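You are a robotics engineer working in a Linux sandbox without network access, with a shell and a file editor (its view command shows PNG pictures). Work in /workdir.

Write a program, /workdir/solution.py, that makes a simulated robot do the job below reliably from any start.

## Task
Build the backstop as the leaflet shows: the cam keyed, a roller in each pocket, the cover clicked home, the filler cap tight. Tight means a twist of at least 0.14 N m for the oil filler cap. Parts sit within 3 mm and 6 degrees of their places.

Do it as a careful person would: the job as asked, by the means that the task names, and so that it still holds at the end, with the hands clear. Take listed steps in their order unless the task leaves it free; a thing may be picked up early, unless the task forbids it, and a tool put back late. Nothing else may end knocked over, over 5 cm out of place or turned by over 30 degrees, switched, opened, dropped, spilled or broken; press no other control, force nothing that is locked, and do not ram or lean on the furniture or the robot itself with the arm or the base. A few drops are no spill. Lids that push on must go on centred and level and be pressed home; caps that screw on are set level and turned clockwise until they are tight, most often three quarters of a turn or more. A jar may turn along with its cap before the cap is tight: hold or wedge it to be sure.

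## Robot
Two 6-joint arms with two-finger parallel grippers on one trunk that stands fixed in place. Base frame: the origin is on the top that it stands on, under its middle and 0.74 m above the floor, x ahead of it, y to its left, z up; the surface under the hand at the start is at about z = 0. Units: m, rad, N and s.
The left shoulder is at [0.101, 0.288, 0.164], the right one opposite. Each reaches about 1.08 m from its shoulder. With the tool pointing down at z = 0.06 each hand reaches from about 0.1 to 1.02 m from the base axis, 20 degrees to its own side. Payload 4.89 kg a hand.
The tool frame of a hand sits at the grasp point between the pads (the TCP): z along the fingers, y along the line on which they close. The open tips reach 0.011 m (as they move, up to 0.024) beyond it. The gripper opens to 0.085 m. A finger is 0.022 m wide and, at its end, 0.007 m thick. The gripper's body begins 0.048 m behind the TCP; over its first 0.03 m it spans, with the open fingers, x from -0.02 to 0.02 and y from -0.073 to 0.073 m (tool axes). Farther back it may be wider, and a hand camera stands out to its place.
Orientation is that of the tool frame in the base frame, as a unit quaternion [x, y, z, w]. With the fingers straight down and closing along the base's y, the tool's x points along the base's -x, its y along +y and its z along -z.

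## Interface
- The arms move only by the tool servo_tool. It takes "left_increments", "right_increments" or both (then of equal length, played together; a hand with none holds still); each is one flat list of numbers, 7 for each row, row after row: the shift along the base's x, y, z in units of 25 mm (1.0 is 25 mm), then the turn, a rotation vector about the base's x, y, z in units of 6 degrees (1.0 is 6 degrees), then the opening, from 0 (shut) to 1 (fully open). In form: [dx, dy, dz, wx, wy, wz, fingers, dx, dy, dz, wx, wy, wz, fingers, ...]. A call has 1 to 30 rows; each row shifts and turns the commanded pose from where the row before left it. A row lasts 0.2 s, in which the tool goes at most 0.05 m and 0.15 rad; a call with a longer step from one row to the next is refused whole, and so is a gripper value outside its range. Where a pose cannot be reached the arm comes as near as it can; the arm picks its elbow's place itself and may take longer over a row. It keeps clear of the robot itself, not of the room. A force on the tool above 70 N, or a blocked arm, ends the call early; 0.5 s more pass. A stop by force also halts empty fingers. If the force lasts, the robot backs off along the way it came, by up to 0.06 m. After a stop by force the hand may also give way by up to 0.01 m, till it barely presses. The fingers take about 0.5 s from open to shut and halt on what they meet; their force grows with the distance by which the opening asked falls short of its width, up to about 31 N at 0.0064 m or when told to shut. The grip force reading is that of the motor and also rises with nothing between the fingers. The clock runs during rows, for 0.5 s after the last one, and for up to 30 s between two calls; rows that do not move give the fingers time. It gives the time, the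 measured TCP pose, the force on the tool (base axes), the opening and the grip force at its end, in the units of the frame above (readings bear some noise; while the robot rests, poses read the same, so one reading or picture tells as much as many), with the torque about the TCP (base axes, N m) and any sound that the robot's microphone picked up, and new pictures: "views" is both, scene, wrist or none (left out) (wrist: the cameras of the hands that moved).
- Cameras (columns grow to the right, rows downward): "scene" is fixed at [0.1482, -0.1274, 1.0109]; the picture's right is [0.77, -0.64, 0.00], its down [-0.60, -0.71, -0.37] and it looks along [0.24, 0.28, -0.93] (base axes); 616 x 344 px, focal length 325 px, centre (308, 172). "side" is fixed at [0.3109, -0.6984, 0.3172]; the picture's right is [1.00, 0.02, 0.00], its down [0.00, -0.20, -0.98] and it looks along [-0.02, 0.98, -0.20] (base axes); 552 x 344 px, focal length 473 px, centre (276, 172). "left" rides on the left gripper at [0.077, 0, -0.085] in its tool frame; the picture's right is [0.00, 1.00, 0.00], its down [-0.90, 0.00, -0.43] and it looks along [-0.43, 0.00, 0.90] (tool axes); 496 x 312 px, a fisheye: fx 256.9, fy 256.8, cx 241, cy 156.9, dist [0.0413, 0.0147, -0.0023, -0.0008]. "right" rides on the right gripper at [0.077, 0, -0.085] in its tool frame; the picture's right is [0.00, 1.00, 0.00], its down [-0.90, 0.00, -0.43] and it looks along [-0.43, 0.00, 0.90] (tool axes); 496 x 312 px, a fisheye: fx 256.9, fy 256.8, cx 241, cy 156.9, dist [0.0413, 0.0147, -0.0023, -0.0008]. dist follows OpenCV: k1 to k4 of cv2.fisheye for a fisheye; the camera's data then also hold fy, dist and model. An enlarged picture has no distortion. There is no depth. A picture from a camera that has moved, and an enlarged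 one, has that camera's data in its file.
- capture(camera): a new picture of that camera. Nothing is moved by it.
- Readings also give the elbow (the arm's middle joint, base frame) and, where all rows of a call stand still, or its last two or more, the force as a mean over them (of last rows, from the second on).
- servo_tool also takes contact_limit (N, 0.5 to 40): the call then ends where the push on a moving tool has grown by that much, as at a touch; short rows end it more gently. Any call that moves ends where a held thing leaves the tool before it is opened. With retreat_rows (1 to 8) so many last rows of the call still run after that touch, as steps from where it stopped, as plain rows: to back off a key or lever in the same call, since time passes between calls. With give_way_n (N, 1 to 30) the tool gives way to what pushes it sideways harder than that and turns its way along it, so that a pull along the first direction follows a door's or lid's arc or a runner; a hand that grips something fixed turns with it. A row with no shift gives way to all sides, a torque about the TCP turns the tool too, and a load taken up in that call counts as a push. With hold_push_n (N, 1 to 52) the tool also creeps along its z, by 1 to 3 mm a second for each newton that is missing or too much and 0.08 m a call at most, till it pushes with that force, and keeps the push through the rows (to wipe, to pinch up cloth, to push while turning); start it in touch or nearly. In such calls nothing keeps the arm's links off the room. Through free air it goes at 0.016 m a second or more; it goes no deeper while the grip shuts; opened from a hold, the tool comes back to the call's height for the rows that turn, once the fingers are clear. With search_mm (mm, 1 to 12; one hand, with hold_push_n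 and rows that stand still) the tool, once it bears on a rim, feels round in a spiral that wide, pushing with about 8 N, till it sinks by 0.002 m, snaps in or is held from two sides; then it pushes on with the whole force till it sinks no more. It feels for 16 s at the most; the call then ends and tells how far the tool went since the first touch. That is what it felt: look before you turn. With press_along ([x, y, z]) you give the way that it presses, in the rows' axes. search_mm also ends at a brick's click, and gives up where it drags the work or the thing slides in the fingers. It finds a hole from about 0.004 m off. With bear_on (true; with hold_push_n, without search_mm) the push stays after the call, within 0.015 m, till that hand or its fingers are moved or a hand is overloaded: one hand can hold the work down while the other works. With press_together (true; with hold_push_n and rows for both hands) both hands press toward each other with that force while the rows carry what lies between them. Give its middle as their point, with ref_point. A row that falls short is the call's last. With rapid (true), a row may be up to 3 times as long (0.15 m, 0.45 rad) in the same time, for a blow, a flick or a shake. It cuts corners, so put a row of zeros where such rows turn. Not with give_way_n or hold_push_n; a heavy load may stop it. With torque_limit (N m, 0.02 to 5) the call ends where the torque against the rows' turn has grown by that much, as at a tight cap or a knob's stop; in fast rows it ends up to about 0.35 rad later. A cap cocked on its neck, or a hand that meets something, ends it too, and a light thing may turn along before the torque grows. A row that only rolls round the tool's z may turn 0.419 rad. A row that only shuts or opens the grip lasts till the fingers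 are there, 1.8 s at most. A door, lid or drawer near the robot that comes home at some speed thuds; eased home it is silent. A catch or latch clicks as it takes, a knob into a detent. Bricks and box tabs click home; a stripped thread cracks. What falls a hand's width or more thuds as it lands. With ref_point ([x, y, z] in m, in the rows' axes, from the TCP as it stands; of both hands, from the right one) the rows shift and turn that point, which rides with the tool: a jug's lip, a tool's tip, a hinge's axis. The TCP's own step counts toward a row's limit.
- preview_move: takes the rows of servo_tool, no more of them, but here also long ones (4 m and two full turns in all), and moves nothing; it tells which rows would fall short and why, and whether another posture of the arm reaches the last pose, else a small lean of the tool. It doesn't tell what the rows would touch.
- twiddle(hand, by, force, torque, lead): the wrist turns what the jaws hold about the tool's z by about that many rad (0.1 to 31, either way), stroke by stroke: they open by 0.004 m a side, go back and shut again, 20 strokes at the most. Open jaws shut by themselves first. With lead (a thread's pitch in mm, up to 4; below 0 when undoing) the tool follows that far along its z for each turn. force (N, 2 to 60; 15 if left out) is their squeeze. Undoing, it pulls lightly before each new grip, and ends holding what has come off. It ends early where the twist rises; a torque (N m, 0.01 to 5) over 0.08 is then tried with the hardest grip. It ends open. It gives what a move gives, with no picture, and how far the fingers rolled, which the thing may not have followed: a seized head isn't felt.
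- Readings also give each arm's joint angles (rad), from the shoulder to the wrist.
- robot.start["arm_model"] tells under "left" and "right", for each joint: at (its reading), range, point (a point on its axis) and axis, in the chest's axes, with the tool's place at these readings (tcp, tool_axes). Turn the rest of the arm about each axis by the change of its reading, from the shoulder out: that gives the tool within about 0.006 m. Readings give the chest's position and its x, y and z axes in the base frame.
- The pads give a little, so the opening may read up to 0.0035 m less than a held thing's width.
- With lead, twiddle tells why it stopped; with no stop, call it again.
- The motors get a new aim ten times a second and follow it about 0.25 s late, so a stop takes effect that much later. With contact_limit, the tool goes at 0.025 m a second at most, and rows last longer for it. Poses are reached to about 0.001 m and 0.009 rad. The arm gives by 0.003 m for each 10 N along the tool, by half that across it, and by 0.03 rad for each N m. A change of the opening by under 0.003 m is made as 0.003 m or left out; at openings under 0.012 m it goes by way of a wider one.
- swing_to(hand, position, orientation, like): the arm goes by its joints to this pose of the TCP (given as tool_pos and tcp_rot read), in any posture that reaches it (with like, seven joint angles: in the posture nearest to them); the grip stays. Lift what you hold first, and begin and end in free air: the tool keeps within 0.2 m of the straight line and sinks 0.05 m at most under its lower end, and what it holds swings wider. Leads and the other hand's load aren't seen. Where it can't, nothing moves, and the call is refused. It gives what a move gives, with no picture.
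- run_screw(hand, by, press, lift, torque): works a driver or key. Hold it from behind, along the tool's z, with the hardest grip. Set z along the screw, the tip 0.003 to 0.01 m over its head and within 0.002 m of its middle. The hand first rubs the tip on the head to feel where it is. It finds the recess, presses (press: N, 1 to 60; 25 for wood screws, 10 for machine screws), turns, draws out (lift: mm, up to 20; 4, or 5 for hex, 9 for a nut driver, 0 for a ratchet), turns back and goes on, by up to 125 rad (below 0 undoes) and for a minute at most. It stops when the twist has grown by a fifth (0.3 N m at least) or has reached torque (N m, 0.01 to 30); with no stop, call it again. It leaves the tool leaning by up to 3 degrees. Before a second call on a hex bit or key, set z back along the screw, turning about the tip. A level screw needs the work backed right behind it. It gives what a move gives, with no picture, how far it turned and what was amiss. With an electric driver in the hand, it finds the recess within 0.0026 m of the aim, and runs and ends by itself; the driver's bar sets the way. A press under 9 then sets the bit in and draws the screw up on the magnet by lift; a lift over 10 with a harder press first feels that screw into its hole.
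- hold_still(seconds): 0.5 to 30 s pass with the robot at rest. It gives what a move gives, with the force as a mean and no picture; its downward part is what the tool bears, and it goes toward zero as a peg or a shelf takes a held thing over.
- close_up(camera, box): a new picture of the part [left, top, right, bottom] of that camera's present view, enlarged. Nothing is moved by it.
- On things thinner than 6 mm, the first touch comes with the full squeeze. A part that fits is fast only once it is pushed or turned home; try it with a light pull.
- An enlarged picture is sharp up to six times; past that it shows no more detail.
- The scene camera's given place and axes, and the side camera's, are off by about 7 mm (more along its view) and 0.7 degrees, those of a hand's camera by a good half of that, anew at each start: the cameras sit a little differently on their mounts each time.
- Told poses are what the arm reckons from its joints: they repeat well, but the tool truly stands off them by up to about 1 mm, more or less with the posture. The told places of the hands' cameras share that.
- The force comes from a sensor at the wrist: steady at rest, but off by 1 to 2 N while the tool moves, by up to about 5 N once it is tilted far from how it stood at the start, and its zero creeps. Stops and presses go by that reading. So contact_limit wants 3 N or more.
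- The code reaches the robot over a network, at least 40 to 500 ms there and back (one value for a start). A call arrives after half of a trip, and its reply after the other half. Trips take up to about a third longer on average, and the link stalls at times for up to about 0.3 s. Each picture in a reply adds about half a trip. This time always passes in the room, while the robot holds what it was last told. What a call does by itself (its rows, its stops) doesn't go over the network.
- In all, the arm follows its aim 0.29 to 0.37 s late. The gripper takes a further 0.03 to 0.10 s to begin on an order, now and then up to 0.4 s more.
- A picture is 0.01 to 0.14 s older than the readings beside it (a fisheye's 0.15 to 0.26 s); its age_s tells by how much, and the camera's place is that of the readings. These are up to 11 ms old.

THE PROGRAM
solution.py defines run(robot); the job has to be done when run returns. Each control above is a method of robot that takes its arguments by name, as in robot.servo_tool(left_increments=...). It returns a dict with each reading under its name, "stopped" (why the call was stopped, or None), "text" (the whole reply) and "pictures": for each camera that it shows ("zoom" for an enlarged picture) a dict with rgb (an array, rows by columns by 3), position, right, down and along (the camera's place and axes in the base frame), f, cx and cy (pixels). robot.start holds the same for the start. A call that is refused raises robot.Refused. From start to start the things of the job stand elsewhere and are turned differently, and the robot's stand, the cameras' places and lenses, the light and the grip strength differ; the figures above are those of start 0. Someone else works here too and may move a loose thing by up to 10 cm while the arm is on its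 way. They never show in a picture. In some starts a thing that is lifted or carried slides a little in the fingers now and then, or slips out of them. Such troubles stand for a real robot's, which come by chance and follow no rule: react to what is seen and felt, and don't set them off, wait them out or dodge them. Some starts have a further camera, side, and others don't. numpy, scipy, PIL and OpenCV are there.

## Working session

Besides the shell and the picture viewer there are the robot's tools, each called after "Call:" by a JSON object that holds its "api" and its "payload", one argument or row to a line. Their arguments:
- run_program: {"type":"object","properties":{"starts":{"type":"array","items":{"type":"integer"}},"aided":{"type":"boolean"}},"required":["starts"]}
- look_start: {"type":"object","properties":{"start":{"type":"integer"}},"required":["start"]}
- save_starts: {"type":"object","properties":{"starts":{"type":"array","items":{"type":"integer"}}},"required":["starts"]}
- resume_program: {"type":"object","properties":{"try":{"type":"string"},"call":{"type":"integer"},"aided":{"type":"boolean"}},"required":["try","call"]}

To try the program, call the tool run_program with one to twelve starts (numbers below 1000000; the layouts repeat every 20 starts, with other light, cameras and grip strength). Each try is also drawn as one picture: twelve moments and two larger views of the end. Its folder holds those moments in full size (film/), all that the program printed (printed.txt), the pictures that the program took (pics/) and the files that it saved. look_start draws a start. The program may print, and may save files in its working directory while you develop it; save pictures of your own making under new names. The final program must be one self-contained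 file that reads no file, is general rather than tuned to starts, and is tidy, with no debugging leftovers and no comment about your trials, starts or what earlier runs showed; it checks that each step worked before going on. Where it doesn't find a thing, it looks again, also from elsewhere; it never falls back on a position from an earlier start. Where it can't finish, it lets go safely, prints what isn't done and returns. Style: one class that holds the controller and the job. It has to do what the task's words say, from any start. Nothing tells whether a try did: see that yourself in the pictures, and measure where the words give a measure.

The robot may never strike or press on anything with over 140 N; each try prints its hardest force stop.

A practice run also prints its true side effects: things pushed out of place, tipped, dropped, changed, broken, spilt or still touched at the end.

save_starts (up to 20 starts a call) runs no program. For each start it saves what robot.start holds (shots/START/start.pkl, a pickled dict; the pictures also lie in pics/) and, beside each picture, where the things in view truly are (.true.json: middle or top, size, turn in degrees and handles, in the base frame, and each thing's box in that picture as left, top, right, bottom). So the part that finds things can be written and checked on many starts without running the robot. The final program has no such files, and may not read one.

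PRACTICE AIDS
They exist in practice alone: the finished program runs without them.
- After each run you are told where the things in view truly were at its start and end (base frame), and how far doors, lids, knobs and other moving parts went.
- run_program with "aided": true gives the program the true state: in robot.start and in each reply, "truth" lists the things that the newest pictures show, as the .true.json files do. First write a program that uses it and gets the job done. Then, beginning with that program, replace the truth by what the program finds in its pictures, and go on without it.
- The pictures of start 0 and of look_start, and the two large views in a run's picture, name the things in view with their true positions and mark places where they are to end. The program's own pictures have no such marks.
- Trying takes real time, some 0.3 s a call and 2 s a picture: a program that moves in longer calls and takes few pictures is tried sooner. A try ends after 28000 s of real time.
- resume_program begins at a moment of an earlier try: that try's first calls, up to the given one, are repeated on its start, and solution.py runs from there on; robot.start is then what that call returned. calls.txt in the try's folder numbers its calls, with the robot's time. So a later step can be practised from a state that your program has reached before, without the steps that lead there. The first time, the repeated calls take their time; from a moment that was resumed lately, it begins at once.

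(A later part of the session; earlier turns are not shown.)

View /workdir/dev/a.png

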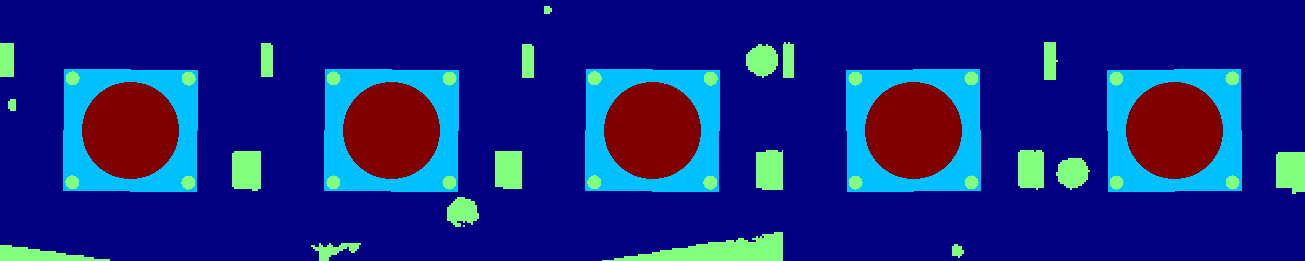

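```bash
cd /workdir/dev && wc -l main.py && sed -n 1,420p main.py
```

```text
1339 main.py
"""Build the backstop: star cam, shaft key, five rollers, cover and oil filler cap.

Places on the bench are complex numbers x + iy in the base frame, heights count from the mat,
lengths are in metres and angles in degrees. Everything is found with the hand cameras, which are
first calibrated on the empty housing.
"""
from collections import namedtuple
from contextlib import suppress
from itertools import compress, islice, product
from types import SimpleNamespace

import cv2
import numpy as np
from scipy import ndimage
from scipy.optimize import least_squares
from scipy.spatial.transform import Rotation

MM = 0.001

# At yaw 0 the camera is on the -x side and the fingers close along y. A tilt turns the tool about
# the closing line; a positive one raises the camera.
Pose = namedtuple("Pose", "at z yaw tilt", defaults=(0.0,))

# A held part is upright when the tool has this tilt; its foot is then so far ahead of the TCP (away
# from the camera) and so far below it.
Hold = namedtuple("Hold", "ahead below tilt")

# A part in the fingers. It is lost when they close to less than `least`, and `ready` if it can be put in
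# as it is held; `angle` is its own, counted from the tool's yaw.
Load = namedtuple("Load", "name width least radius hold ready angle overturned", defaults=(False, 0.0, False))


def turn(angle):
    """The unit vector at this angle; a product with it turns a place by the angle."""
    return np.exp(1j * np.radians(angle))


def wrap(angle, around=0.0, period=360.0):
    """The equivalent angle that lies nearest to `around`."""
    return (angle - around + period / 2) % period - period / 2 + around


def xyz(at, z):
    return np.stack(np.broadcast_arrays(np.real(at), np.imag(at), np.real(z)), axis=-1)


def orientation(pose):
    return Rotation.from_euler("ZY", [pose.yaw, pose.tilt + 180], degrees=True)


def holding(hold, at, foot, yaw):
    """The pose at which a held part stands upright with its foot at this place and height."""
    return Pose(at - hold.ahead * turn(yaw), foot + hold.below, yaw, hold.tilt)


def elongation(points):
    """How drawn out a patch is, from 0 to 1, turned by twice the angle of its long axis."""
    return np.mean((points - points.mean()) ** 2) / np.mean(abs(points - points.mean()) ** 2)


# An outline is an array of edge points, one (place, normal, height) to a row, given here in mm.
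def arc(radius, z, count=48, first=0.0, last=360.0):
    normals = turn(first + (np.arange(count) + 0.5) / count * (last - first))
    return np.c_[radius * MM * normals, normals, np.full(count, z * MM)]


def lines(corners, z, count=6):
    along = (np.arange(count) + 0.5) / count
    return np.vstack([np.c_[(a + (b - a) * along) * MM, np.full(count, 1j * (a - b) / abs(a - b)),
                            np.full(count, z * MM)] for a, b in zip(corners, corners[1:])])


def square(half, z, count=6):
    return lines([half * (1 + 1j) * 1j ** k for k in range(5)], z, count)


def turned(outline, angle):
    return outline * [turn(angle), turn(angle), 1]


class BackstopBuilder:
    class OutOfReach(RuntimeError):
        """The arm has no way to a pose."""

    class Dropped(RuntimeError):
        """A part has slipped out of the fingers."""

    # The robot.
    FULL_OPENING = 85 * MM
    CAMERA_PITCH = 25.4          # the tilt at which the hand camera looks straight down
    LEAST_SHIFT = 1.5 * MM       # the arm doesn't follow a shorter move
    YAW_RANGE = 160.0            # each way from the middle of the last joint
    STIFFNESS = 2700.0           # of the arm along the tool, in N/m
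    OVERTURN = -50.0, 70.0       # the tilts between which a part is turned over
    CELL = 2 * MM                # of the map of the bench
    MAP_CORNER, MAP_SHAPE = -0.1 - 0.7j, (450, 700)

    # The housing, with the angles counted from the keyway.
    RACE = np.vstack([arc(35.9, 44.5, 60), arc(40.2, 44.5, 60)])
    HOUSING = np.vstack([RACE, arc(11.35, 56, 40)])
    SHAFT_KEYWAY = lines([10.0 + 5.1j, 7.1 + 5.1j, 7.1 - 5.1j, 10.0 - 5.1j], 56)
    KEY_SEAT = 12.2 * MM
    POCKETS = (36, 108, 180, 252, 324)
    ROLLER_SEAT = (28.55 - 0.3j) * MM
    TIGHT = 0.14                 # the twist asked for the cap, in N m

    # The parts as seen from above.
    CAM_HUB = np.vstack([arc(19.3, 34), arc(13.3, 34, 40, 25, 335)])
    CAM_KEYWAY = lines([13 - 4.9j, 17.4 - 4.9j, 17.4 + 4.9j, 13 + 4.9j], 34, 8)
    CAM_LOBE = np.vstack([lines([22.5 - 13.5j, 30 - 13.5j], 18), lines([22.5 + 10.9j, 31 + 10.9j], 18),
                          arc(33.7, 18, 6, 21, 46)])
    CAM = np.vstack([CAM_HUB, CAM_KEYWAY, *map(turned, [CAM_LOBE] * 5, POCKETS)])
    COVER = np.vstack([arc(6.3, 27, 24), arc(25.6, 27), arc(41.9, 7)])
    KEY_BLOCK = np.vstack([square(19, 16, 10), arc(6.7, 16, 16)])
    KEY_TOP = square(3.5, 40, 8)
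    ROLLER_TOP = arc(5.2, 26, 32)

    # width: where the fingers take it; span: the most that they have to span if it has fallen; play: how
    # much wider they open; radius: of its footprint; middle: the height of its widest part's middle;
    # hold: how it is taken when it stands. A roller is taken with the fingers' corners, which fit
    # between the cam's hub and the rim.
    PARTS = {name: SimpleNamespace(width=width * MM, span=span * MM, play=play * MM, radius=radius * MM,
                                   middle=middle * MM, hold=Hold(ahead * MM, below * MM, tilt))
             for name, width, span, play, radius, middle, (ahead, below, tilt) in (
                 ("cam", 40, 48, 14, 35, 9, (0, 43, 0)),
                 ("key", 8, 36, 12, 6, 18, (0, 51, 0)),
                 ("roller", 12, 28, 10, 6, 13, (-5.8, 46.8, 35)),
                 ("cover", 53, 60, 15, 42, 4, (0, 33, 0)),
                 ("cap", 29, 32, 12, 15, 16, (0, 35, 0)))}

    def __init__(self, robot):
        self.robot = robot
        self.state = robot.start
        self.arms = [self.make_arm("left", 1), self.make_arm("right", -1)]
        self.free = np.zeros(self.MAP_SHAPE, bool)        # cells last seen to be bare mat
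        self.mat = self.free.copy()                       # cells ever seen to be bare mat
        self.leaflet = np.full(self.MAP_SHAPE[1], 0.6)    # x of the leaflet's foot for each y
        self.housing = None
        self.keyway = None
        self.key_block = np.inf                           # its place, once the key has left its hole
        self.stack = 56 * MM                              # the height of the assembly so far
        self.pockets = list(self.POCKETS)                 # those that are still empty
        self.first_views = {}                             # the wide pictures before any work
        self.sightings = []                               # where parts may be
        self.misses = []                                  # the place and yaw of each failed grasp
        self.at_work = self.arms[0]
        self.latched = False                              # whether the cover was last heard to click home

    def make_arm(self, name, side):
        camera = self.state["pictures"][name]
        axes = np.array([camera["right"], camera["down"], camera["along"]])
        mount = axes @ (camera["position"] - self.state[name + "_tool_pos"])
        arm = SimpleNamespace(name=name, side=side, lens=camera, mount=np.r_[mount, 0, 0, 0],
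                              base=complex(*self.state["arm_model"][name]["point"][0][:2]),
                              opening=self.FULL_OPENING, floor=0.0, housing=None, mat=None,
                              load=None, stowed=False)
        self.take_readings(arm)
        return arm

    # ------------------------------------------------------------------ moving

    def call(self, control, **arguments):
        """Use one of the robot's controls, and listen for the cover's catch."""
        self.state = control(**arguments)
        heard = self.state["text"].partition("heard:")[2]
        if "snap" in heard or "pop" in heard:
            self.latched = heard.rfind("snap") > heard.rfind("pop")

    def reading(self, arm, name):
        return np.array(self.state[f"{arm.name}_{name}"])

    def heading(self, arm, at):
        """The yaw at which the last joint is in its middle when the tool is over this place."""
        reach = at - arm.base
        return np.degrees(np.angle(reach) + arm.side * np.arcsin(min(1.0, 0.133 / abs(reach))))

    def measured(self, arm):
        x, y, z = self.reading(arm, "tool_pos")
        axes = Rotation.from_quat(self.reading(arm, "tcp_rot")).as_matrix()
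        yaw = wrap(np.degrees(np.arctan2(-axes[0, 1], axes[1, 1])), self.heading(arm, x + 1j * y))
        return Pose(x + 1j * y, z - arm.floor, yaw, np.degrees(np.arctan2(axes[2, 0], -axes[2, 2])))

    def take_readings(self, arm):
        """Take the measured pose as the commanded one, as the robot does after a stop."""
        arm.pose = self.measured(arm)
        arm.aim = self.reading(arm, "tool_pos"), Rotation.from_quat(self.reading(arm, "tcp_rot"))

    @staticmethod
    def between(start, goal, step, swing):
        """Poses on the straight way to the goal, at most `step` metres and `swing` degrees apart."""
        way = np.hypot(abs(goal.at - start.at), goal.z - start.z) / step
        angle = np.hypot(goal.yaw - start.yaw, goal.tilt - start.tilt) / swing
        count = int(max(way, angle)) + 1
        return [Pose(*(a + (b - a) * k / count for a, b in zip(start, goal))) for k in range(1, count + 1)]

    def rows(self, arm, poses):
        """The increments that lead through the poses, and the aim that they leave."""
        position, rotation = arm.aim
        points = np.array([xyz(pose.at, pose.z + arm.floor) for pose in poses])
        if np.linalg.norm(points - position, axis=1).max() < self.LEAST_SHIFT:
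            points[:] = position
        rows = []
        for goal in zip(points, map(orientation, poses)):
            rows += [*(goal[0] - position) / 0.025, *(goal[1] * rotation.inv()).as_rotvec(degrees=True) / 6,
                     arm.opening / self.FULL_OPENING]
            position, rotation = goal
        return {arm.name + "_increments": [float(value) for value in rows]}, (position, rotation)

    def move(self, arm, *waypoints, step=0.04, swing=7.0, **limits):
        """Go through the waypoints in straight lines. Tells whether the move was stopped."""
        poses = []
        for start, goal in zip((arm.pose,) + waypoints, waypoints):
            poses += self.between(start, goal, step, swing)
        for first in range(0, len(poses), 30):
            batch = poses[first:first + 30]
            rows, arm.aim = self.rows(arm, batch)
            arm.pose = batch[-1]
            self.call(self.robot.servo_tool, **rows, **limits)
            if self.state["stopped"]:
                self.take_readings(arm)
            if arm.load and self.reading(arm, "opening") < arm.load.least:
                arm.load = None
                self.shift(arm, rise=0.03)
                raise self.Dropped("a part slipped out of the fingers")
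            if self.state["stopped"]:
                return True
        return False

    def shift(self, arm, rise=0.0, yaw=0.0, **options):
        return self.move(arm, arm.pose._replace(z=arm.pose.z + rise, yaw=arm.pose.yaw + yaw), **options)

    def grip(self, arm, opening):
        arm.opening = opening
        self.move(arm, arm.pose)

    @staticmethod
    def finger_reach(opening):
        """How far the fingertips lie beyond the TCP."""
        return np.interp(opening, [0.012, 0.04, 0.052, 0.085], [0.024, 0.0223, 0.0203, 0.011])

    def settle(self, arm):
        """Wait till the hand is at rest in free air. Tells whether it is where it was sent."""
        for _ in range(5):
            before = self.reading(arm, "tool_pos")
            self.call(self.robot.hold_still, seconds=0.5)
            if np.linalg.norm(self.reading(arm, "tool_pos") - before) < 0.4 * MM:
                break
        if np.linalg.norm(self.reading(arm, "tool_pos") - arm.aim[0]) > 4 * MM:
            self.take_readings(arm)
            return False
        self.trim(arm, 0.3)
        return True

    def trim(self, arm, gain):
        """Have the next move make up for a part of the hand's present miss. Gives the level miss."""
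        position, rotation = arm.aim
        miss = self.reading(arm, "tool_pos") - position
        twist = (Rotation.from_quat(self.reading(arm, "tcp_rot")) * rotation.inv()).as_rotvec()
        arm.aim = position + gain * miss, Rotation.from_rotvec(gain * twist) * rotation
        return np.hypot(*miss[:2])

    def approach(self, arm, goal):
        """Come down to the goal in short steps, each of which corrects the one before."""
        steps = [goal._replace(z=goal.z + rise * MM) for rise in (8, 6, 4, 2, 0)]
        self.travel(arm, steps[0])
        for pose in steps[1:]:
            self.move(arm, pose, pose)
            if self.trim(arm, 0.6) < 0.3 * MM:
                break

    def lower(self, arm, z, force):
        """Go down to this height unless something bears first. Gives the height reached."""
        goal = arm.pose._replace(z=z)
        if self.move(arm, goal, step=4 * MM, contact_limit=force):
            arm.pose = goal._replace(z=arm.pose.z)
            arm.aim = xyz(goal.at, arm.pose.z + arm.floor), orientation(goal)
        return self.measured(arm).z

    # ------------------------------------------------------------------ planning

    def cells(self, at):
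        index = (at - self.MAP_CORNER) / self.CELL
        return (np.clip(np.rint(index.real), 0, self.MAP_SHAPE[0] - 1).astype(int),
                np.clip(np.rint(index.imag), 0, self.MAP_SHAPE[1] - 1).astype(int))

    def places(self):
        rows, columns = np.indices(self.MAP_SHAPE)
        return self.MAP_CORNER + (rows + 1j * columns) * self.CELL

    def hand_balls(self, arm, pose, opening):
        """The hand, its load and the wrist at this pose as balls: centres and radii."""
        half, tip = opening / 2, self.finger_reach(opening)
        fingers = [(0.007, half + 0.004, tip - 0.004, 0.004), (0.005, half + 0.007, tip - 0.018, 0.007),
                   (0.004, half + 0.011, tip - 0.040, 0.012), (0.008, min(half + 0.024, 0.058), -0.03, 0.012),
                   (0.005, min(half + 0.03, 0.058), -0.05, 0.015), (0.005, 0.055, -0.08, 0.016)]
        balls = [(a * x, b * y, z, r) for x, y, z, r in fingers for a in (-1, 0, 1) for b in (-1, 1)]
        balls += [(0.038, 0, -0.1, 0.021), (-0.038, 0, -0.1, 0.021), (0, 0, -0.125, 0.053), (0, 0, -0.165, 0.053)]
        balls += [(0.078, 0, -0.1, 0.023), (0, 0, -0.21, 0.055), (0, 0, -0.25, 0.06)]
        if arm.load:
            ahead, below, tilt = arm.load.hold
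            foot = xyz(ahead + arm.load.radius * turn(np.arange(8) * 45), -below)
            balls += [(*edge, 0) for edge in orientation(Pose(0, 0, 0, tilt)).inv().apply(foot)]
        balls = np.array(balls)
        rotation = orientation(pose)
        centres = xyz(pose.at, pose.z) + rotation.apply(balls[:, :3])
        wrist = xyz(pose.at, pose.z) + rotation.apply([0, 0, -0.242])
        across = xyz(1j * turn(self.heading(arm, complex(*wrist[:2]))), 0)
        back = np.cross(across, rotation.apply([0, 0, 1]))
        joint = wrist + 0.1 * back / np.linalg.norm(back)
        return np.vstack([centres, joint, joint + 0.133 * arm.side * across]), np.r_[balls[:, 3], 0.055, 0.06]

    def clearance(self, arm, pose, opening, room=None, fingers=True):
        """How far the hand stays from everything. `room` maps the distance to the things on the
        mat; without it the whole bench counts as covered."""
        def gap(beside, above):
            return np.where((beside > 0) & (above > 0), np.hypot(beside, above), np.maximum(beside, above))

        centres, radii = self.hand_balls(arm, pose, opening)
        at, z = centres[:, 0] + 1j * centres[:, 1], centres[:, 2]
        cells = self.cells(at)
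        foot = np.where(radii > 0.03, ndimage.minimum_filter1d(self.leaflet, 61)[cells[1]], self.leaflet[cells[1]])
        gaps = [gap(-1.0 if room is None else room[cells], z - 0.04),
                gap(abs(at) - 0.07, z - 0.11),
                np.where(radii > 0.02, z, 1.0),
                np.maximum(z * turn(60).real - (at.real - foot) * turn(60).imag, z - 0.27)]
        if self.housing is not None:
            gaps.append(gap(abs(at - self.housing) - 0.049, z - self.stack))
        return (np.min(gaps, axis=0) - radii)[fingers | (radii > 0.012)].min()

    def ground(self, at):
        """The height of the assembly, the housing's plate, the racks or the mat at these places."""
        local = (at - self.housing) / turn(self.keyway) / MM
        rings = (72, 72, 72, 53, 53, 50.5, 10) if self.latched else (60, 52, 36, 36, 44.5, 50.5, 10)
        height = np.take(rings, np.searchsorted([17, 20.3, 27, 35.5, 41.7, 48.5], abs(local)))
        for pocket in set(self.POCKETS) - set(self.pockets):
            height = np.maximum(height, 44 * (abs(local - self.ROLLER_SEAT / MM * turn(pocket)) < 7))
        local = abs(local.real) + 1j * abs(local.imag)
        height = height + 6 * (abs(local - (52 + 58j)) < 7)
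        return np.where((local.real < 61) & (local.imag < 67), height, 16 * ~self.mat[self.cells(at)]) * MM

    def room(self, ignore=False):
        """The distance of each cell from the nearest thing, negative inside of things."""
        free = self.free | ignore
        return (ndimage.distance_transform_edt(free) - ndimage.distance_transform_edt(~free)) * self.CELL

    def route(self, arm, goal):
        """Waypoints to the goal: up as far as needed, across around the arm's own base, down."""
        start = arm.pose
        nearest = min(0.3, abs(start.at - arm.base), abs(goal.at - arm.base))
        way = [start] + self.between(start, goal, 0.079, 27.9)
        way = [pose._replace(at=arm.base + (pose.at - arm.base) * max(1, nearest / abs(pose.at - arm.base)))
               for pose in way]
        for height in np.arange(min(start.z, goal.z), 0.4, 0.01):
            lifted = [pose._replace(z=max(pose.z, height)) for pose in way]
            if all(self.clearance(arm, pose, arm.opening) > 0.008 for pose in lifted):
                return lifted[:1] * 2 + lifted[1:] + lifted[-1:] + [goal]
        return [pose._replace(z=max(pose.z, 0.4)) for pose in way] + [goal]

    def travel(self, arm, goal):
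        for _ in range(2):
            if self.move(arm, *self.route(arm, goal), step=0.027 if arm.load else 0.04):
                raise RuntimeError(f"the {arm.name} arm was stopped on its way")
            if self.settle(arm):
                return
        raise self.OutOfReach(f"the {arm.name} arm fell short")

    def reachable(self, arm, poses):
        way = self.route(arm, poses[0])[1:] + list(poses[1:])
        reply = self.robot.preview_move(**self.rows(arm, way[-30:])[0])
        return "fall short" not in reply["text"]

    def yaws(self, arm, at, step=7.5):
        return self.heading(arm, at) + np.arange(-self.YAW_RANGE, self.YAW_RANGE + 1, step)

    def first_reachable(self, arm, options):
        """Of several lists of poses, the first that the arm can follow."""
        refused = []
        for poses in options:
            if all(abs(poses[0].yaw - other.yaw) + abs(poses[0].tilt - other.tilt) > 40 for other in refused):
                if self.reachable(arm, poses):
                    return poses
                refused.append(poses[0])
        raise self.OutOfReach(f"the {arm.name} arm can't get there")

    def choose(self, arm, options, opening, enough, room=None):
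        """The reachable option whose last pose has most clearance (more than `enough` doesn't count),
        then least turning."""
        def cost(poses):
            return 1e-6 * abs(poses[0].yaw - arm.pose.yaw) - min(enough, self.clearance(arm, poses[-1], opening, room))

        return self.first_reachable(arm, sorted(options, key=cost))

    def park(self, arm, stowed=False):
        """Put the arm to its side; stowed, it is swung back, so that its shoulder clears the mat."""
        rest = Pose(arm.base + 0.37 * turn(12 * arm.side), 0.36, 0.0)
        swing = [Pose(arm.base + 0.35 * turn(angle * arm.side), 0.67, angle * arm.side)
                 for angle in range(12, 150, 16)]
        if arm.stowed and not stowed:
            self.move(arm, *swing[::-1], rest, step=0.045, swing=8.1)
        elif not arm.stowed:
            if abs(arm.pose.at - rest.at) > 0.01 or abs(arm.pose.z - rest.z) > 0.01:
                self.travel(arm, rest)
            if stowed:
                self.move(arm, *swing, step=0.045, swing=8.1)
        arm.stowed = stowed

    def make_way(self, arm, at):
        """Get the other arm out of the way of work at this place."""
        self.at_work, other = arm, self.arms[arm is self.arms[0]]
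        if not other.stowed:
            self.park(other, stowed=abs(at - other.base) < 0.38)
        if arm.stowed:
            self.park(arm)

    def arms_for(self, at):
        """The arms that may reach this place, the better one first."""
        able = [arm for arm in self.arms if 0.2 < abs(at - arm.base) < 0.9]
        return sorted(able, key=lambda arm: abs(at - arm.base) + (abs(at - arm.base) < 0.255))

    # ------------------------------------------------------------------ seeing
```

```bash
cd /workdir/dev && sed -n 420,860p main.py
```

```text
    # ------------------------------------------------------------------ seeing

    def camera_pose(self, arm, at, z, yaw, lean=0.0):
        """The pose that puts the camera here, its view leaning forward by `lean` from straight down."""
        x, y, height = xyz(at, z) - arm.mount[:3] @ self.camera_axes(yaw, lean)
        return Pose(x + 1j * y, height, yaw, self.CAMERA_PITCH - lean)

    @staticmethod
    def camera_axes(yaw, lean):
        return orientation(Pose(0, 0, yaw, -lean)).apply([[0, 1, 0], [-1, 0, 0], [0, 0, 1]])

    def picture(self, arm, at, z, half):
        """An enlarged picture of what lies within `half` of this point."""
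        pose, lens = self.measured(arm), arm.lens
        axes = self.camera_axes(pose.yaw, self.CAMERA_PITCH - pose.tilt)
        ray = axes @ (xyz(at, z) - xyz(pose.at, pose.z)) - arm.mount[:3]
        angle = np.arctan2(np.hypot(*ray[:2]), ray[2])
        offset = lens["f"] * angle * (1 + lens["dist"][0] * angle ** 2) * np.exp(1j * np.arctan2(ray[1], ray[0]))
        size = int(lens["f"] * np.arctan(half / np.linalg.norm(ray)))
        height, width = lens["rgb"].shape[:2]
        u = int(np.clip(lens["cx"] + offset.real, size, width - size))
        v = int(np.clip(lens["cy"] + offset.imag, size, height - size))
        shot = self.robot.close_up(camera=arm.name, box=[u - size, v - size, u + size, v + size])["pictures"]["zoom"]
        return self.make_view(arm, shot, self.reading(arm, "tool_pos"), at)

    @staticmethod
    def make_view(arm, shot, tool, at):
        rgb = shot["rgb"].astype(np.float32)
        logs = np.log(cv2.GaussianBlur(rgb, (0, 0), 1.2) + 6)
        return SimpleNamespace(
            arm=arm, at=at, tool=tool, f=shot["f"], centre=np.array([shot["cx"], shot["cy"]]) - 0.5,
            axes=Rotation.from_matrix([shot["right"], shot["down"], shot["along"]]).as_matrix(),
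            image=cv2.GaussianBlur(np.sqrt(rgb + 4), (0, 0), 0.8),
            chroma=logs[..., 1] - logs[..., 0] + 1j * (logs[..., 1] - logs[..., 2]))

    def look_down(self, arm, at, half):
        """A picture from straight above, past the open fingers."""
        self.grip(arm, max(arm.opening, 0.06))
        options = [[self.camera_pose(arm, at, 0.25, yaw)] for yaw in self.yaws(arm, at, 15)[1:-1]]
        self.travel(arm, self.choose(arm, options, arm.opening, 0.03)[0])
        return self.picture(arm, at, 0.025, half)

    def overview(self, arm):
        """A picture of the housing and its plate, always from the same pose."""
        self.make_way(arm, self.housing)
        self.grip(arm, self.FULL_OPENING)
        self.travel(arm, self.camera_pose(arm, self.housing, 0.27, 90 * arm.side))
        view = self.picture(arm, self.housing, 0.03, 0.105)
        self.update_map(view)
        return view

    @staticmethod
    def project(view, points, mount=None):
        mount = view.arm.mount if mount is None else mount
        rays = (points + [0, 0, view.arm.floor] - view.tool) @ view.axes.T - mount[:3]
        rays = rays @ Rotation.from_rotvec(mount[3:]).as_matrix().T
        return view.centre + view.f * rays[..., :2] / rays[..., 2:]

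    def sample(self, view, layer, places, z, outside=None):
        """The values of a layer of the picture at these places, taken to be at this height."""
        pixels = self.project(view, xyz(np.atleast_2d(places), z)).astype(np.float32)
        border = cv2.BORDER_REPLICATE if outside is None else cv2.BORDER_CONSTANT
        return cv2.remap(layer.astype(np.float32), pixels[..., 0], pixels[..., 1], cv2.INTER_LINEAR,
                         borderMode=border, borderValue=outside or 0)

    @staticmethod
    def grid(at, count, step):
        ticks = np.arange(-count, count + 1) * step
        return at + ticks[:, None] + 1j * ticks

    @staticmethod
    def is_mat(view):
        relative = view.chroma / view.arm.mat
        return (relative.real > 0.55) & (relative.real < 1.9) & (abs(relative.imag) < 0.45)

    def mat_around(self, view, at, radius, z):
        """The share of a ring round this place that shows bare mat."""
        return self.sample(view, self.is_mat(view), at + radius * turn(np.arange(36) * 10), z, 0).mean()

    def matches(self, view, outline, at, half, step, least, angles=(0,)):
        """Where edges in the picture run along the outline: (share, place, angle), best first."""
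        margin, count = int(abs(outline[:, 0]).max() / step) + 2, int(half / step)
        scores = 0
        for z in np.unique(outline[:, 2]):
            image = self.sample(view, view.image, self.grid(at, count + margin, step), z)
            slopes = (cv2.Sobel(image, cv2.CV_32F, 0, 1) + 1j * cv2.Sobel(image, cv2.CV_32F, 1, 0)) / 8
            edges = (slopes ** 2).mean(axis=2)          # squared, so dark on light counts as light on dark
            edges /= abs(edges) + max(0.01, 6 * np.median(abs(edges)))
            edges = cv2.GaussianBlur(np.dstack([edges.real, edges.imag]).astype(np.float32), (0, 0), 0.7)
            level = []
            for angle in angles:
                places, normals, _ = turned(outline[outline[:, 2] == z], angle).T
                pattern = np.zeros((2 * margin + 1, 2 * margin + 1, 2), np.float32)
                cells = tuple(np.rint(xyz(places, 0).T[:2] / step).astype(int) + margin)
                np.add.at(pattern, cells, xyz(normals ** 2, 0)[:, :2])
                level.append(cv2.matchTemplate(edges, pattern, cv2.TM_CCORR))
            scores = scores + np.array(level) / len(outline)
        best, places = scores.max(axis=0), self.grid(at, count, step)
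        peaks = (best == ndimage.maximum_filter(best, int(0.012 / step))) & (best > least)
        found = zip(best[peaks], places[peaks], np.array(angles)[scores.argmax(axis=0)][peaks])
        return sorted(found, key=lambda match: -match[0])

    def find_edges(self, view, places, normals, heights, reach):
        """The strongest edge within `reach` pixels of each point: its pixel and the outline's
        normal there, which is zero where no edge was found."""
        pixels = self.project(view, xyz(places, heights))
        along = self.project(view, xyz(places + 0.1j * MM * normals, heights)) - pixels
        across = along[:, ::-1] * [1, -1] / np.linalg.norm(along, axis=1)[:, None]
        steps = np.arange(-reach - 1, reach + 1.1, 0.5)
        u, v = (pixels[:, None] + across[:, None] * steps[:, None]).transpose(2, 0, 1)
        profile = np.array([ndimage.map_coordinates(view.image[..., k], [v, u], order=1, mode="nearest")
                            for k in range(3)])
        slope = np.sqrt(((profile[..., 2:] - profile[..., :-2]) ** 2).mean(axis=0))
        peak = slope[:, 1:-1].argmax(axis=1) + 1
        before, top, after = (slope[np.arange(len(peak)), peak + k] for k in (-1, 0, 1))
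        offset = steps[peak + 1] + np.clip(0.25 * (before - after) / np.minimum(before - 2 * top + after, -1e-9),
                                           -0.5, 0.5)
        found = (top > 0.2) & (top >= before) & (top >= after)
        return pixels + across * offset[:, None], across * found[:, None]

    def fit(self, view, outline, at, angle=0.0):
        """Refine a match on the edges: the place, the angle, and the share of points that fit."""
        places, normals, heights = outline.T
        guess = np.array([at.real, at.imag, angle])

        def laid(x):
            return complex(*x[:2]) + places * turn(x[2])

        def misses(x):
            return ((self.project(view, xyz(laid(x), heights)) - pixels) * across).sum(axis=1)

        for reach in (4, 2.5, 1.5):
            pixels, across = self.find_edges(view, laid(guess), normals * turn(guess[2]), heights, reach)
            guess = least_squares(lambda x: np.r_[misses(x), (x - guess) * [10, 10, 0.2]], guess,
                                  loss="soft_l1", f_scale=0.5, x_scale=[MM, MM, 2]).x
        return complex(*guess[:2]), guess[2], np.mean(across.any(axis=1) & (abs(misses(guess)) < 1.2))

    def calibrate(self, arm):
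        """Find how the camera really sits on this hand, and where this arm finds the housing."""
        self.make_way(arm, self.housing)
        views = []
        for yaw, lean, aside in ((90, 0, 0), (90, 20, -0.06), (0, 0, 0.07j), (0, 0, 0), (0, 0, -0.07j),
                                 (-90, 20, -0.06), (-90, 0, 0)):
            yaw *= arm.side
            x, y, z = xyz(self.housing + aside, 0.045) - 0.205 * self.camera_axes(yaw, lean)[2]
            self.travel(arm, self.camera_pose(arm, x + 1j * y, z, yaw, lean))
            views.append(self.picture(arm, self.housing, 0.045, 0.066))
        self.fit_mount(arm, views)
        return views

    def fit_mount(self, arm, views):
        places, normals, heights = self.HOUSING.T
        rough = [max(((share, at, lift) for lift in np.arange(-12, 13, 3) * MM for share, at, _
                      in self.matches(view, self.HOUSING + [0, 0, lift], self.housing, 0.025, 0.5 * MM, 0.35)),
                     key=lambda match: match[0], default=None) for view in views]
        seen = [self.project(view, xyz(match[1] + places, heights + match[2]))
                for view, match in zip(views, rough) if match]
        views = [view for view, match in zip(views, rough) if match]
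        if len(views) < 5:
            raise RuntimeError("the housing can't be made out")
        start = np.r_[arm.mount, self.housing.real, self.housing.imag, 0]

        def pixels(view, x):
            return self.project(view, xyz(complex(*x[6:8]) + places, heights + x[8]), x[:6])

        def solve(misses, guess):
            weights = np.array([100] * 3 + [300] * 3 + [0, 0, 1000])
            return least_squares(lambda x: np.concatenate(misses(x) + [(x - start) * weights]), guess,
                                 loss="soft_l1", f_scale=0.4, x_scale=MM).x

        def edge_misses(x):
            return [((pixels(view, x) - found) * across).sum(axis=1) for view, (found, across) in zip(views, edges)]

        best = solve(lambda x: [(pixels(view, x) - at)[::10].ravel() for view, at in zip(views, seen)], start)
        for reach in (4, 3, 2, 2):
            arm.mount = best[:6]
            edges = [self.find_edges(view, complex(*best[6:8]) + places, normals, heights + best[8], reach)
                     for view in views]
            best = solve(edge_misses, best)
        fitting = [across.any(axis=1) & (abs(miss) < 1.2) for miss, (_, across) in zip(edge_misses(best), edges)]
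        if np.mean(fitting) < 0.6:
            raise RuntimeError(f"the {arm.name} camera can't be calibrated")
        arm.mount, arm.housing, arm.floor = best[:6], complex(*best[6:8]), best[8]
        arm.pose = arm.pose._replace(z=arm.pose.z - arm.floor)

    def find_keyway(self, views):
        """The direction of the shaft's keyway, from the pictures taken straight above it."""
        angles = []
        for view in views:
            found = self.matches(view, self.SHAFT_KEYWAY, view.arm.housing, 0.25 * MM, 0.2 * MM, 0.4, range(0, 360, 2))
            if found:
                outline = np.vstack([self.SHAFT_KEYWAY, arc(11.35, 56, 40, 35, 325)])
                angles.append(self.fit(view, outline, *found[0][1:])[1])
        if not angles:
            raise RuntimeError("the shaft's keyway can't be made out")
        middle = min(angles, key=lambda angle: abs(wrap(np.array(angles) - angle)).sum())
        return np.median(wrap(np.array(angles), middle))

    # ------------------------------------------------------------------ finding the parts

    def update_map(self, view):
        mat = self.sample(view, self.is_mat(view), self.places(), 0.02, outside=-9)
        self.free = np.where(mat < 0, self.free, mat > 0.5)
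        self.mat |= mat > 0.5

    def small_things(self, view, half):
        """Things as thin as a roller or the key, even where they touch larger ones:
        (place, length, direction)."""
        step = 0.5 * MM
        places = self.grid(view.at, int(half / step), step)
        mat = self.sample(view, self.is_mat(view), places, 0.012, outside=-9)
        solid = cv2.medianBlur(np.uint8(mat < 0.5), 5)

        def opened(mask, size):
            return cv2.morphologyEx(mask, cv2.MORPH_OPEN, cv2.getStructuringElement(cv2.MORPH_ELLIPSE, (size, size)))

        thick = cv2.morphologyEx(opened(solid, 33) | (mat < 0), cv2.MORPH_CLOSE, np.ones((9, 9), np.uint8))
        labels, count = ndimage.label(opened(solid & ~cv2.dilate(thick, np.ones((3, 3), np.uint8)), 9))
        things = []
        for label in range(1, count + 1):
            points = places[labels == label]
            direction = np.angle(elongation(points), deg=True) / 2
            local = (points - points.mean()) / turn(direction)
            length, width = np.ptp(local.real), np.ptp(local.imag)
            at = points.mean() + (local.real.max() + local.real.min()) / 2 * turn(direction)
            if 5.5 * MM < length < 42 * MM and width < 14 * MM and self.mat_around(
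                    view, at, length / 2 + 4 * MM, 0.012) > 0.45:
                things.append((at, length, direction))
        return things

    def red_things(self, view, half):
        """Red patches of the cap's size that lie on the mat: their places and their points."""
        step = 0.4 * MM
        places = self.grid(view.at, int(half / step), step)
        red = self.sample(view, view.chroma.real, places, 0.022, outside=0) < -0.3
        labels, count = ndimage.label(ndimage.binary_fill_holes(red))
        things = []
        for label in range(1, count + 1):
            patch = labels == label
            at = places[patch].mean()
            if (300 < patch.sum() * (step / MM) ** 2 < 1100 and abs(places[patch] - at).max() < 26 * MM
                    and self.mat_around(view, at, 21 * MM, 0.022) > 0.3):
                things.append((at, places[patch], places[patch & ~red]))
        return things

    def strays(self, name, before, after, half):
        """What has turned up between two pictures from one pose and may be this part, the plainest
        first: the places that each covers."""
        part, step, level = self.PARTS[name], 0.7 * MM, 0.03
        places = self.grid(after.at, int(half / step), step)
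        old, new = (np.maximum(1, self.sample(view, view.image, places, level, outside=0)) for view in (before, after))
        dimmer = np.minimum(old, new).max(axis=2)
        was_mat, mat = (self.sample(view, self.is_mat(view), places, level) > 0.5 for view in (before, after))
        mat &= self.ground(places) == 0
        telling = ndimage.binary_erosion(dimmer > 1, iterations=3) & (dimmer < 15) & (was_mat | ~mat)
        old *= cv2.medianBlur(np.uint8(np.clip(100 * (new / old).mean(axis=2), 0, 255)), 101)[..., None] / 100
        change = np.maximum(new - cv2.dilate(old, None), cv2.erode(old, None) - new).max(axis=2) * telling
        changed = ndimage.binary_closing(change > 0.8 + 0.7 * mat, iterations=2 + int(part.radius / (5 * MM)))
        labels, count = ndimage.label(ndimage.binary_opening(ndimage.binary_fill_holes(changed), iterations=3))
        x, y, height = after.tool + after.arm.mount[:3] @ after.axes
        found = []
        for patch in (labels == label for label in range(1, count + 1)):
            if max(45 * MM ** 2, 0.8 * part.radius ** 2) < patch.sum() * step ** 2 < 25 * part.radius ** 2 and mat[patch].mean() < 0.85:
                for z in np.arange(0.09, 0, -2 * MM):       # along the line of sight, down to where it rests
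                    points = complex(x, y) + (places[patch] - complex(x, y)) * (height - z) / (height - level)
                    if z < self.ground(points.mean()) + max(8 * MM, part.radius / 3):
                        break
                found.append((len(self.missed(points.mean())), -change[patch].sum(), points))
        return [points if misses % 2 else self.lying(after, name, points)
                for misses, _, points in sorted(found, key=lambda stray: stray[:2])
                if misses < 4 and self.on_bench(points.mean())]

    def lying(self, view, name, points):
        """All the places that a lying roller or key covers, where its outline shows round these ones."""
        if name in ("roller", "key"):
            part = self.PARTS[name]
            corner = (part.middle + 0.5j * part.width) / MM
            outline = lines([corner, -corner.conjugate(), -corner, corner.conjugate(), corner], part.width / MM / 2, 10)
            outline[:, 2] += np.median(self.ground(points))
            for _, at, angle in self.matches(view, outline, points.mean(), 0.014, 0.4 * MM, 0.45, range(0, 180, 4)):
                local = (points - at) / turn(angle) / MM
                if np.mean((abs(local.real) < corner.real + 3) & (abs(local.imag) < corner.imag + 3)) > 0.65:
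                    along = np.linspace(-MM, MM, 9)
                    return at + np.add.outer(corner.real * along, 1j * corner.imag * along).ravel() * turn(angle)
        return points

    def lies_on_mat(self, points):
        return np.mean(self.ground(points) == 0) > 0.7

    def whole(self, name, points):
        """These places of a stray cam or cover, together with what else the map shows of it."""
        covered = ndimage.binary_opening(~self.free & (self.ground(self.places()) == 0), iterations=2)
        covered[self.cells(points)] = True
        labels, _ = ndimage.label(covered)
        patch = labels == labels[self.cells(points[len(points) // 2])]
        return self.places()[patch] if patch.sum() < (2.1 * self.PARTS[name].radius / self.CELL) ** 2 else points

    def spot(self, view, half=0.2):
        """Note what may be parts in a wide picture."""
        seen = []
        for name, outline, least, radius, angles in (("cam", self.CAM_HUB, 0.6, 39 * MM, (0,)),
                                                     ("cover", self.COVER, 0.55, 46 * MM, (0,)),
                                                     ("key", self.KEY_BLOCK, 0.75, 31 * MM, range(0, 90, 10)),
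                                                     ("roller", self.ROLLER_TOP, 0.8, 10 * MM, (0,))):
            seen += [(name, at, share) for share, at, _ in self.matches(view, outline, view.at, half, MM, least, angles)
                     if self.mat_around(view, at, radius, 0.02) > 0.45]
        seen += [("cap", at, 1.0) for at, _, _ in self.red_things(view, half)]
        round_tops = [at for name, at, _ in seen if name == "roller"]
        for at, length, _ in self.small_things(view, half):
            if all(abs(at - top) > 12 * MM for top in round_tops):
                seen += [("roller", at, 0.6 if 10 * MM < length < 15 * MM or 20 * MM < length < 30 * MM else 0.3),
                         ("key", at, 0.7 if length > 30 * MM else 0.3)]
        for name, at, share in seen:
            if self.on_bench(at):
                self.expect(name, at, share)

    def on_bench(self, at):
        """Whether this place lies on the mat, short of the leaflet and off the robot's own feet."""
        outline = cv2.convexHull(np.float32(np.argwhere(ndimage.binary_erosion(self.free, iterations=3))))
        row, column = self.cells(at)
        return (cv2.pointPolygonTest(outline, (float(row), float(column)), True) > 2
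                and at.real < self.leaflet[column] + 0.01
                and abs(at) > 0.07 and all(abs(at - arm.base) > 0.1 for arm in self.arms))

    def expect(self, name, at, share, points=None):
        self.sightings.append(SimpleNamespace(name=name, at=at, share=share, points=points))

    def missed(self, at):
        """The yaws at which a grasp has failed at this place."""
        return [yaw for place, yaw in self.misses if abs(place - at) < 15 * MM]

    def wide_look(self, arm, at, camera, yaw):
        self.make_way(arm, at)
        pose = Pose(camera + 0.033 * turn(yaw), 0.35 - arm.floor, yaw, self.CAMERA_PITCH)
        if not self.reachable(arm, [pose]):
            return None
        self.grip(arm, self.FULL_OPENING)
        self.travel(arm, pose)
        return self.picture(arm, at, 0.0, 0.185)

    def survey(self, near_bases=False):
        """Wide pictures of the mat. What lies under an arm's shoulder only the other arm sees."""
        views = []
        for arm in self.arms:
            if near_bases:
                tiles = [(0.2 - 0.33j, 0.22 - 0.24j, 0), (0.3, 0.3 + 0.07j, 90), (0.45 + 0.5j, 0.44 + 0.55j, 90)]
            else:
                tiles = [(0.42 + 0.36j, 0.44 + 0.43j, 90), (0.45 + 0.11j, 0.44 + 0.18j, 90), (0.17 + 0.11j, 0.24 + 0.18j, 90)]
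            for at, camera, yaw in tiles:
                at, camera = (place if arm.side > 0 else np.conj(place) for place in (at, camera))
                views.append(self.wide_look(arm, at, camera, yaw * arm.side))
        return [view for view in views if view]

    def search(self, name):
        """Sightings of the part, the likeliest first. When they run out it looks over the mat again,
        also for anything new, then from other places, and at last at whatever is faintly like the part."""
        for least, near_bases in product((0.5, 0.0), (None, False, True, False)):
            for view in [] if near_bases is None else self.survey(near_bases):
                self.update_map(view)
                self.spot(view)
                for points in self.strays(name, self.first_views.get((view.arm.name, view.at), view), view, 0.2):
                    if abs(points.mean() - self.housing) > 0.055 and abs(points.mean() - self.key_block) > 0.015:
                        self.expect(name, points.mean(), 0.95 if self.lies_on_mat(points) else 0.51, points)
            while candidates := [seen for seen in self.sightings if seen.name == name and seen.share > least]:
                best = max(candidates, key=lambda seen: round(seen.share, 1) + 0.01 * seen.at.imag)
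                patches = [seen.points for seen in self.forget(name, best.at) if seen.points is not None]
                yield best.at, min(patches, key=len, default=None)

    def forget(self, name, at):
        """Strike out the sightings of the part at this place, and give them."""
        near = [seen.name == name and abs(seen.at - at) < 15 * MM for seen in self.sightings]
        struck = list(compress(self.sightings, near))
        self.sightings = list(compress(self.sightings, np.logical_not(near)))
        return struck

    def measure(self, name, view, half):
        """The part nearest to the middle of a close picture, or None. Its angle is that of the cam's
        keyway or the key's side; of a part that has tipped over by `tip`, the way its top points. Its
        foot is None if it isn't plain what it stands on."""
        def part(at, angle=0.0, tip=0.0, foot=0.0):
            return SimpleNamespace(name=name, at=at, angle=angle, tip=tip, foot=foot)

        found = []
        if name == "cam":
            for _, at, _ in self.matches(view, self.CAM_HUB, view.at, half, 0.4 * MM, 0.55)[:2]:
                for _, at, angle in self.matches(view, self.CAM, at, MM, 0.4 * MM, 0.55, range(0, 360, 2))[:1]:
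                    at, angle, share = self.fit(view, self.CAM, at, angle)
                    if share > 0.6:
                        found.append(part(at, angle))
        elif name == "cover":
            for _, at, _ in self.matches(view, self.COVER, view.at, half, 0.4 * MM, 0.55)[:1]:
                found.append(part(self.fit(view, self.COVER, at)[0]))
        elif name == "cap":
            for at, points, lettering in self.red_things(view, half + 20 * MM):
                spread = elongation(points)
                if abs(spread) > 0.2:                   # on its side, with the thread sticking out
                    axis = 1j * np.sqrt(spread / abs(spread))
                    axis *= -np.sign(np.mean(((points - at) / axis).real ** 3))
                    found.append(part(at + 2 * MM * axis, np.angle(axis, deg=True), 90.0))
                elif len(lettering) > 100:
                    corners = cv2.boxPoints(cv2.minAreaRect(np.float32(xyz(lettering / MM, 0)[:, :2])))
                    offset = complex(*corners.mean(axis=0)) * MM - at
                    found.append(part(at, np.angle(offset, deg=True), 41.0) if abs(offset) > 2.5 * MM else part(at))
                else:                                   # on its head: one tilt brings it as far as its side
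                    found.append(part(at, self.heading(view.arm, at) + 90, 100.0))
        else:
            length = 2 * self.PARTS[name].middle
            found = [part(at, direction, 90.0) for at, size, direction in self.small_things(view, half + 25 * MM)
                     if abs(size - length) < 3.5 * MM]
            lying = [other.at for other in found]
            outline, angles = (self.KEY_TOP, range(0, 90, 5)) if name == "key" else (self.ROLLER_TOP, (0,))
            for _, at, angle in self.matches(view, outline, view.at, half, 0.25 * MM, 0.55, angles):
                at, angle, share = self.fit(view, outline, at, angle)
                on_mat = self.mat_around(view, at, 10 * MM, 0.025) > (0.8 if name == "key" else 0.45)
                in_block = name == "key" and self.matches(view, arc(6.7, 16), at, 3 * MM, 0.25 * MM, 0.5)
                least = 0.85 if any(abs(at - other) < length / 2 for other in lying) else 0.65
                if share > least and (on_mat or name == "key"):
                    found.append(part(at, angle, foot=0.0 if on_mat else 4 * MM if in_block else None))
        return min(found, key=lambda part: abs(part.at - view.at), default=None)

    def inspect(self, arm, name, at):
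        """Look at a part from straight above it. Gives the part, or None if it isn't there."""
        part = self.PARTS[name]
        self.make_way(arm, at)
        arm.opening = max(part.width + part.play, 0.06)
        for _ in range(3):
            view = self.look_down(arm, at, max(0.05, part.radius + 0.028))
            self.update_map(view)
            found = self.measure(name, view, 0.025)
            if found is None or abs(found.at - at) < 6 * MM:
                break
            at = found.at
        return found

    def sees(self, arm, outline, foot, at, slack, angles=(0,), plain=1.0):
        """Where a part with this outline stands at this height, if that is within `slack` of the place.
        Its edges have to fit closely, unless the match is better than `plain`."""
        outline = outline + [0, 0, foot]
        view = self.look_down(arm, at, abs(outline[:, 0]).max() + 0.025)
        for match in self.matches(view, outline, at, slack + 3 * MM, 0.25 * MM, 0.35, angles)[:1]:
            place, _, share = self.fit(view, outline, *match[1:])
```

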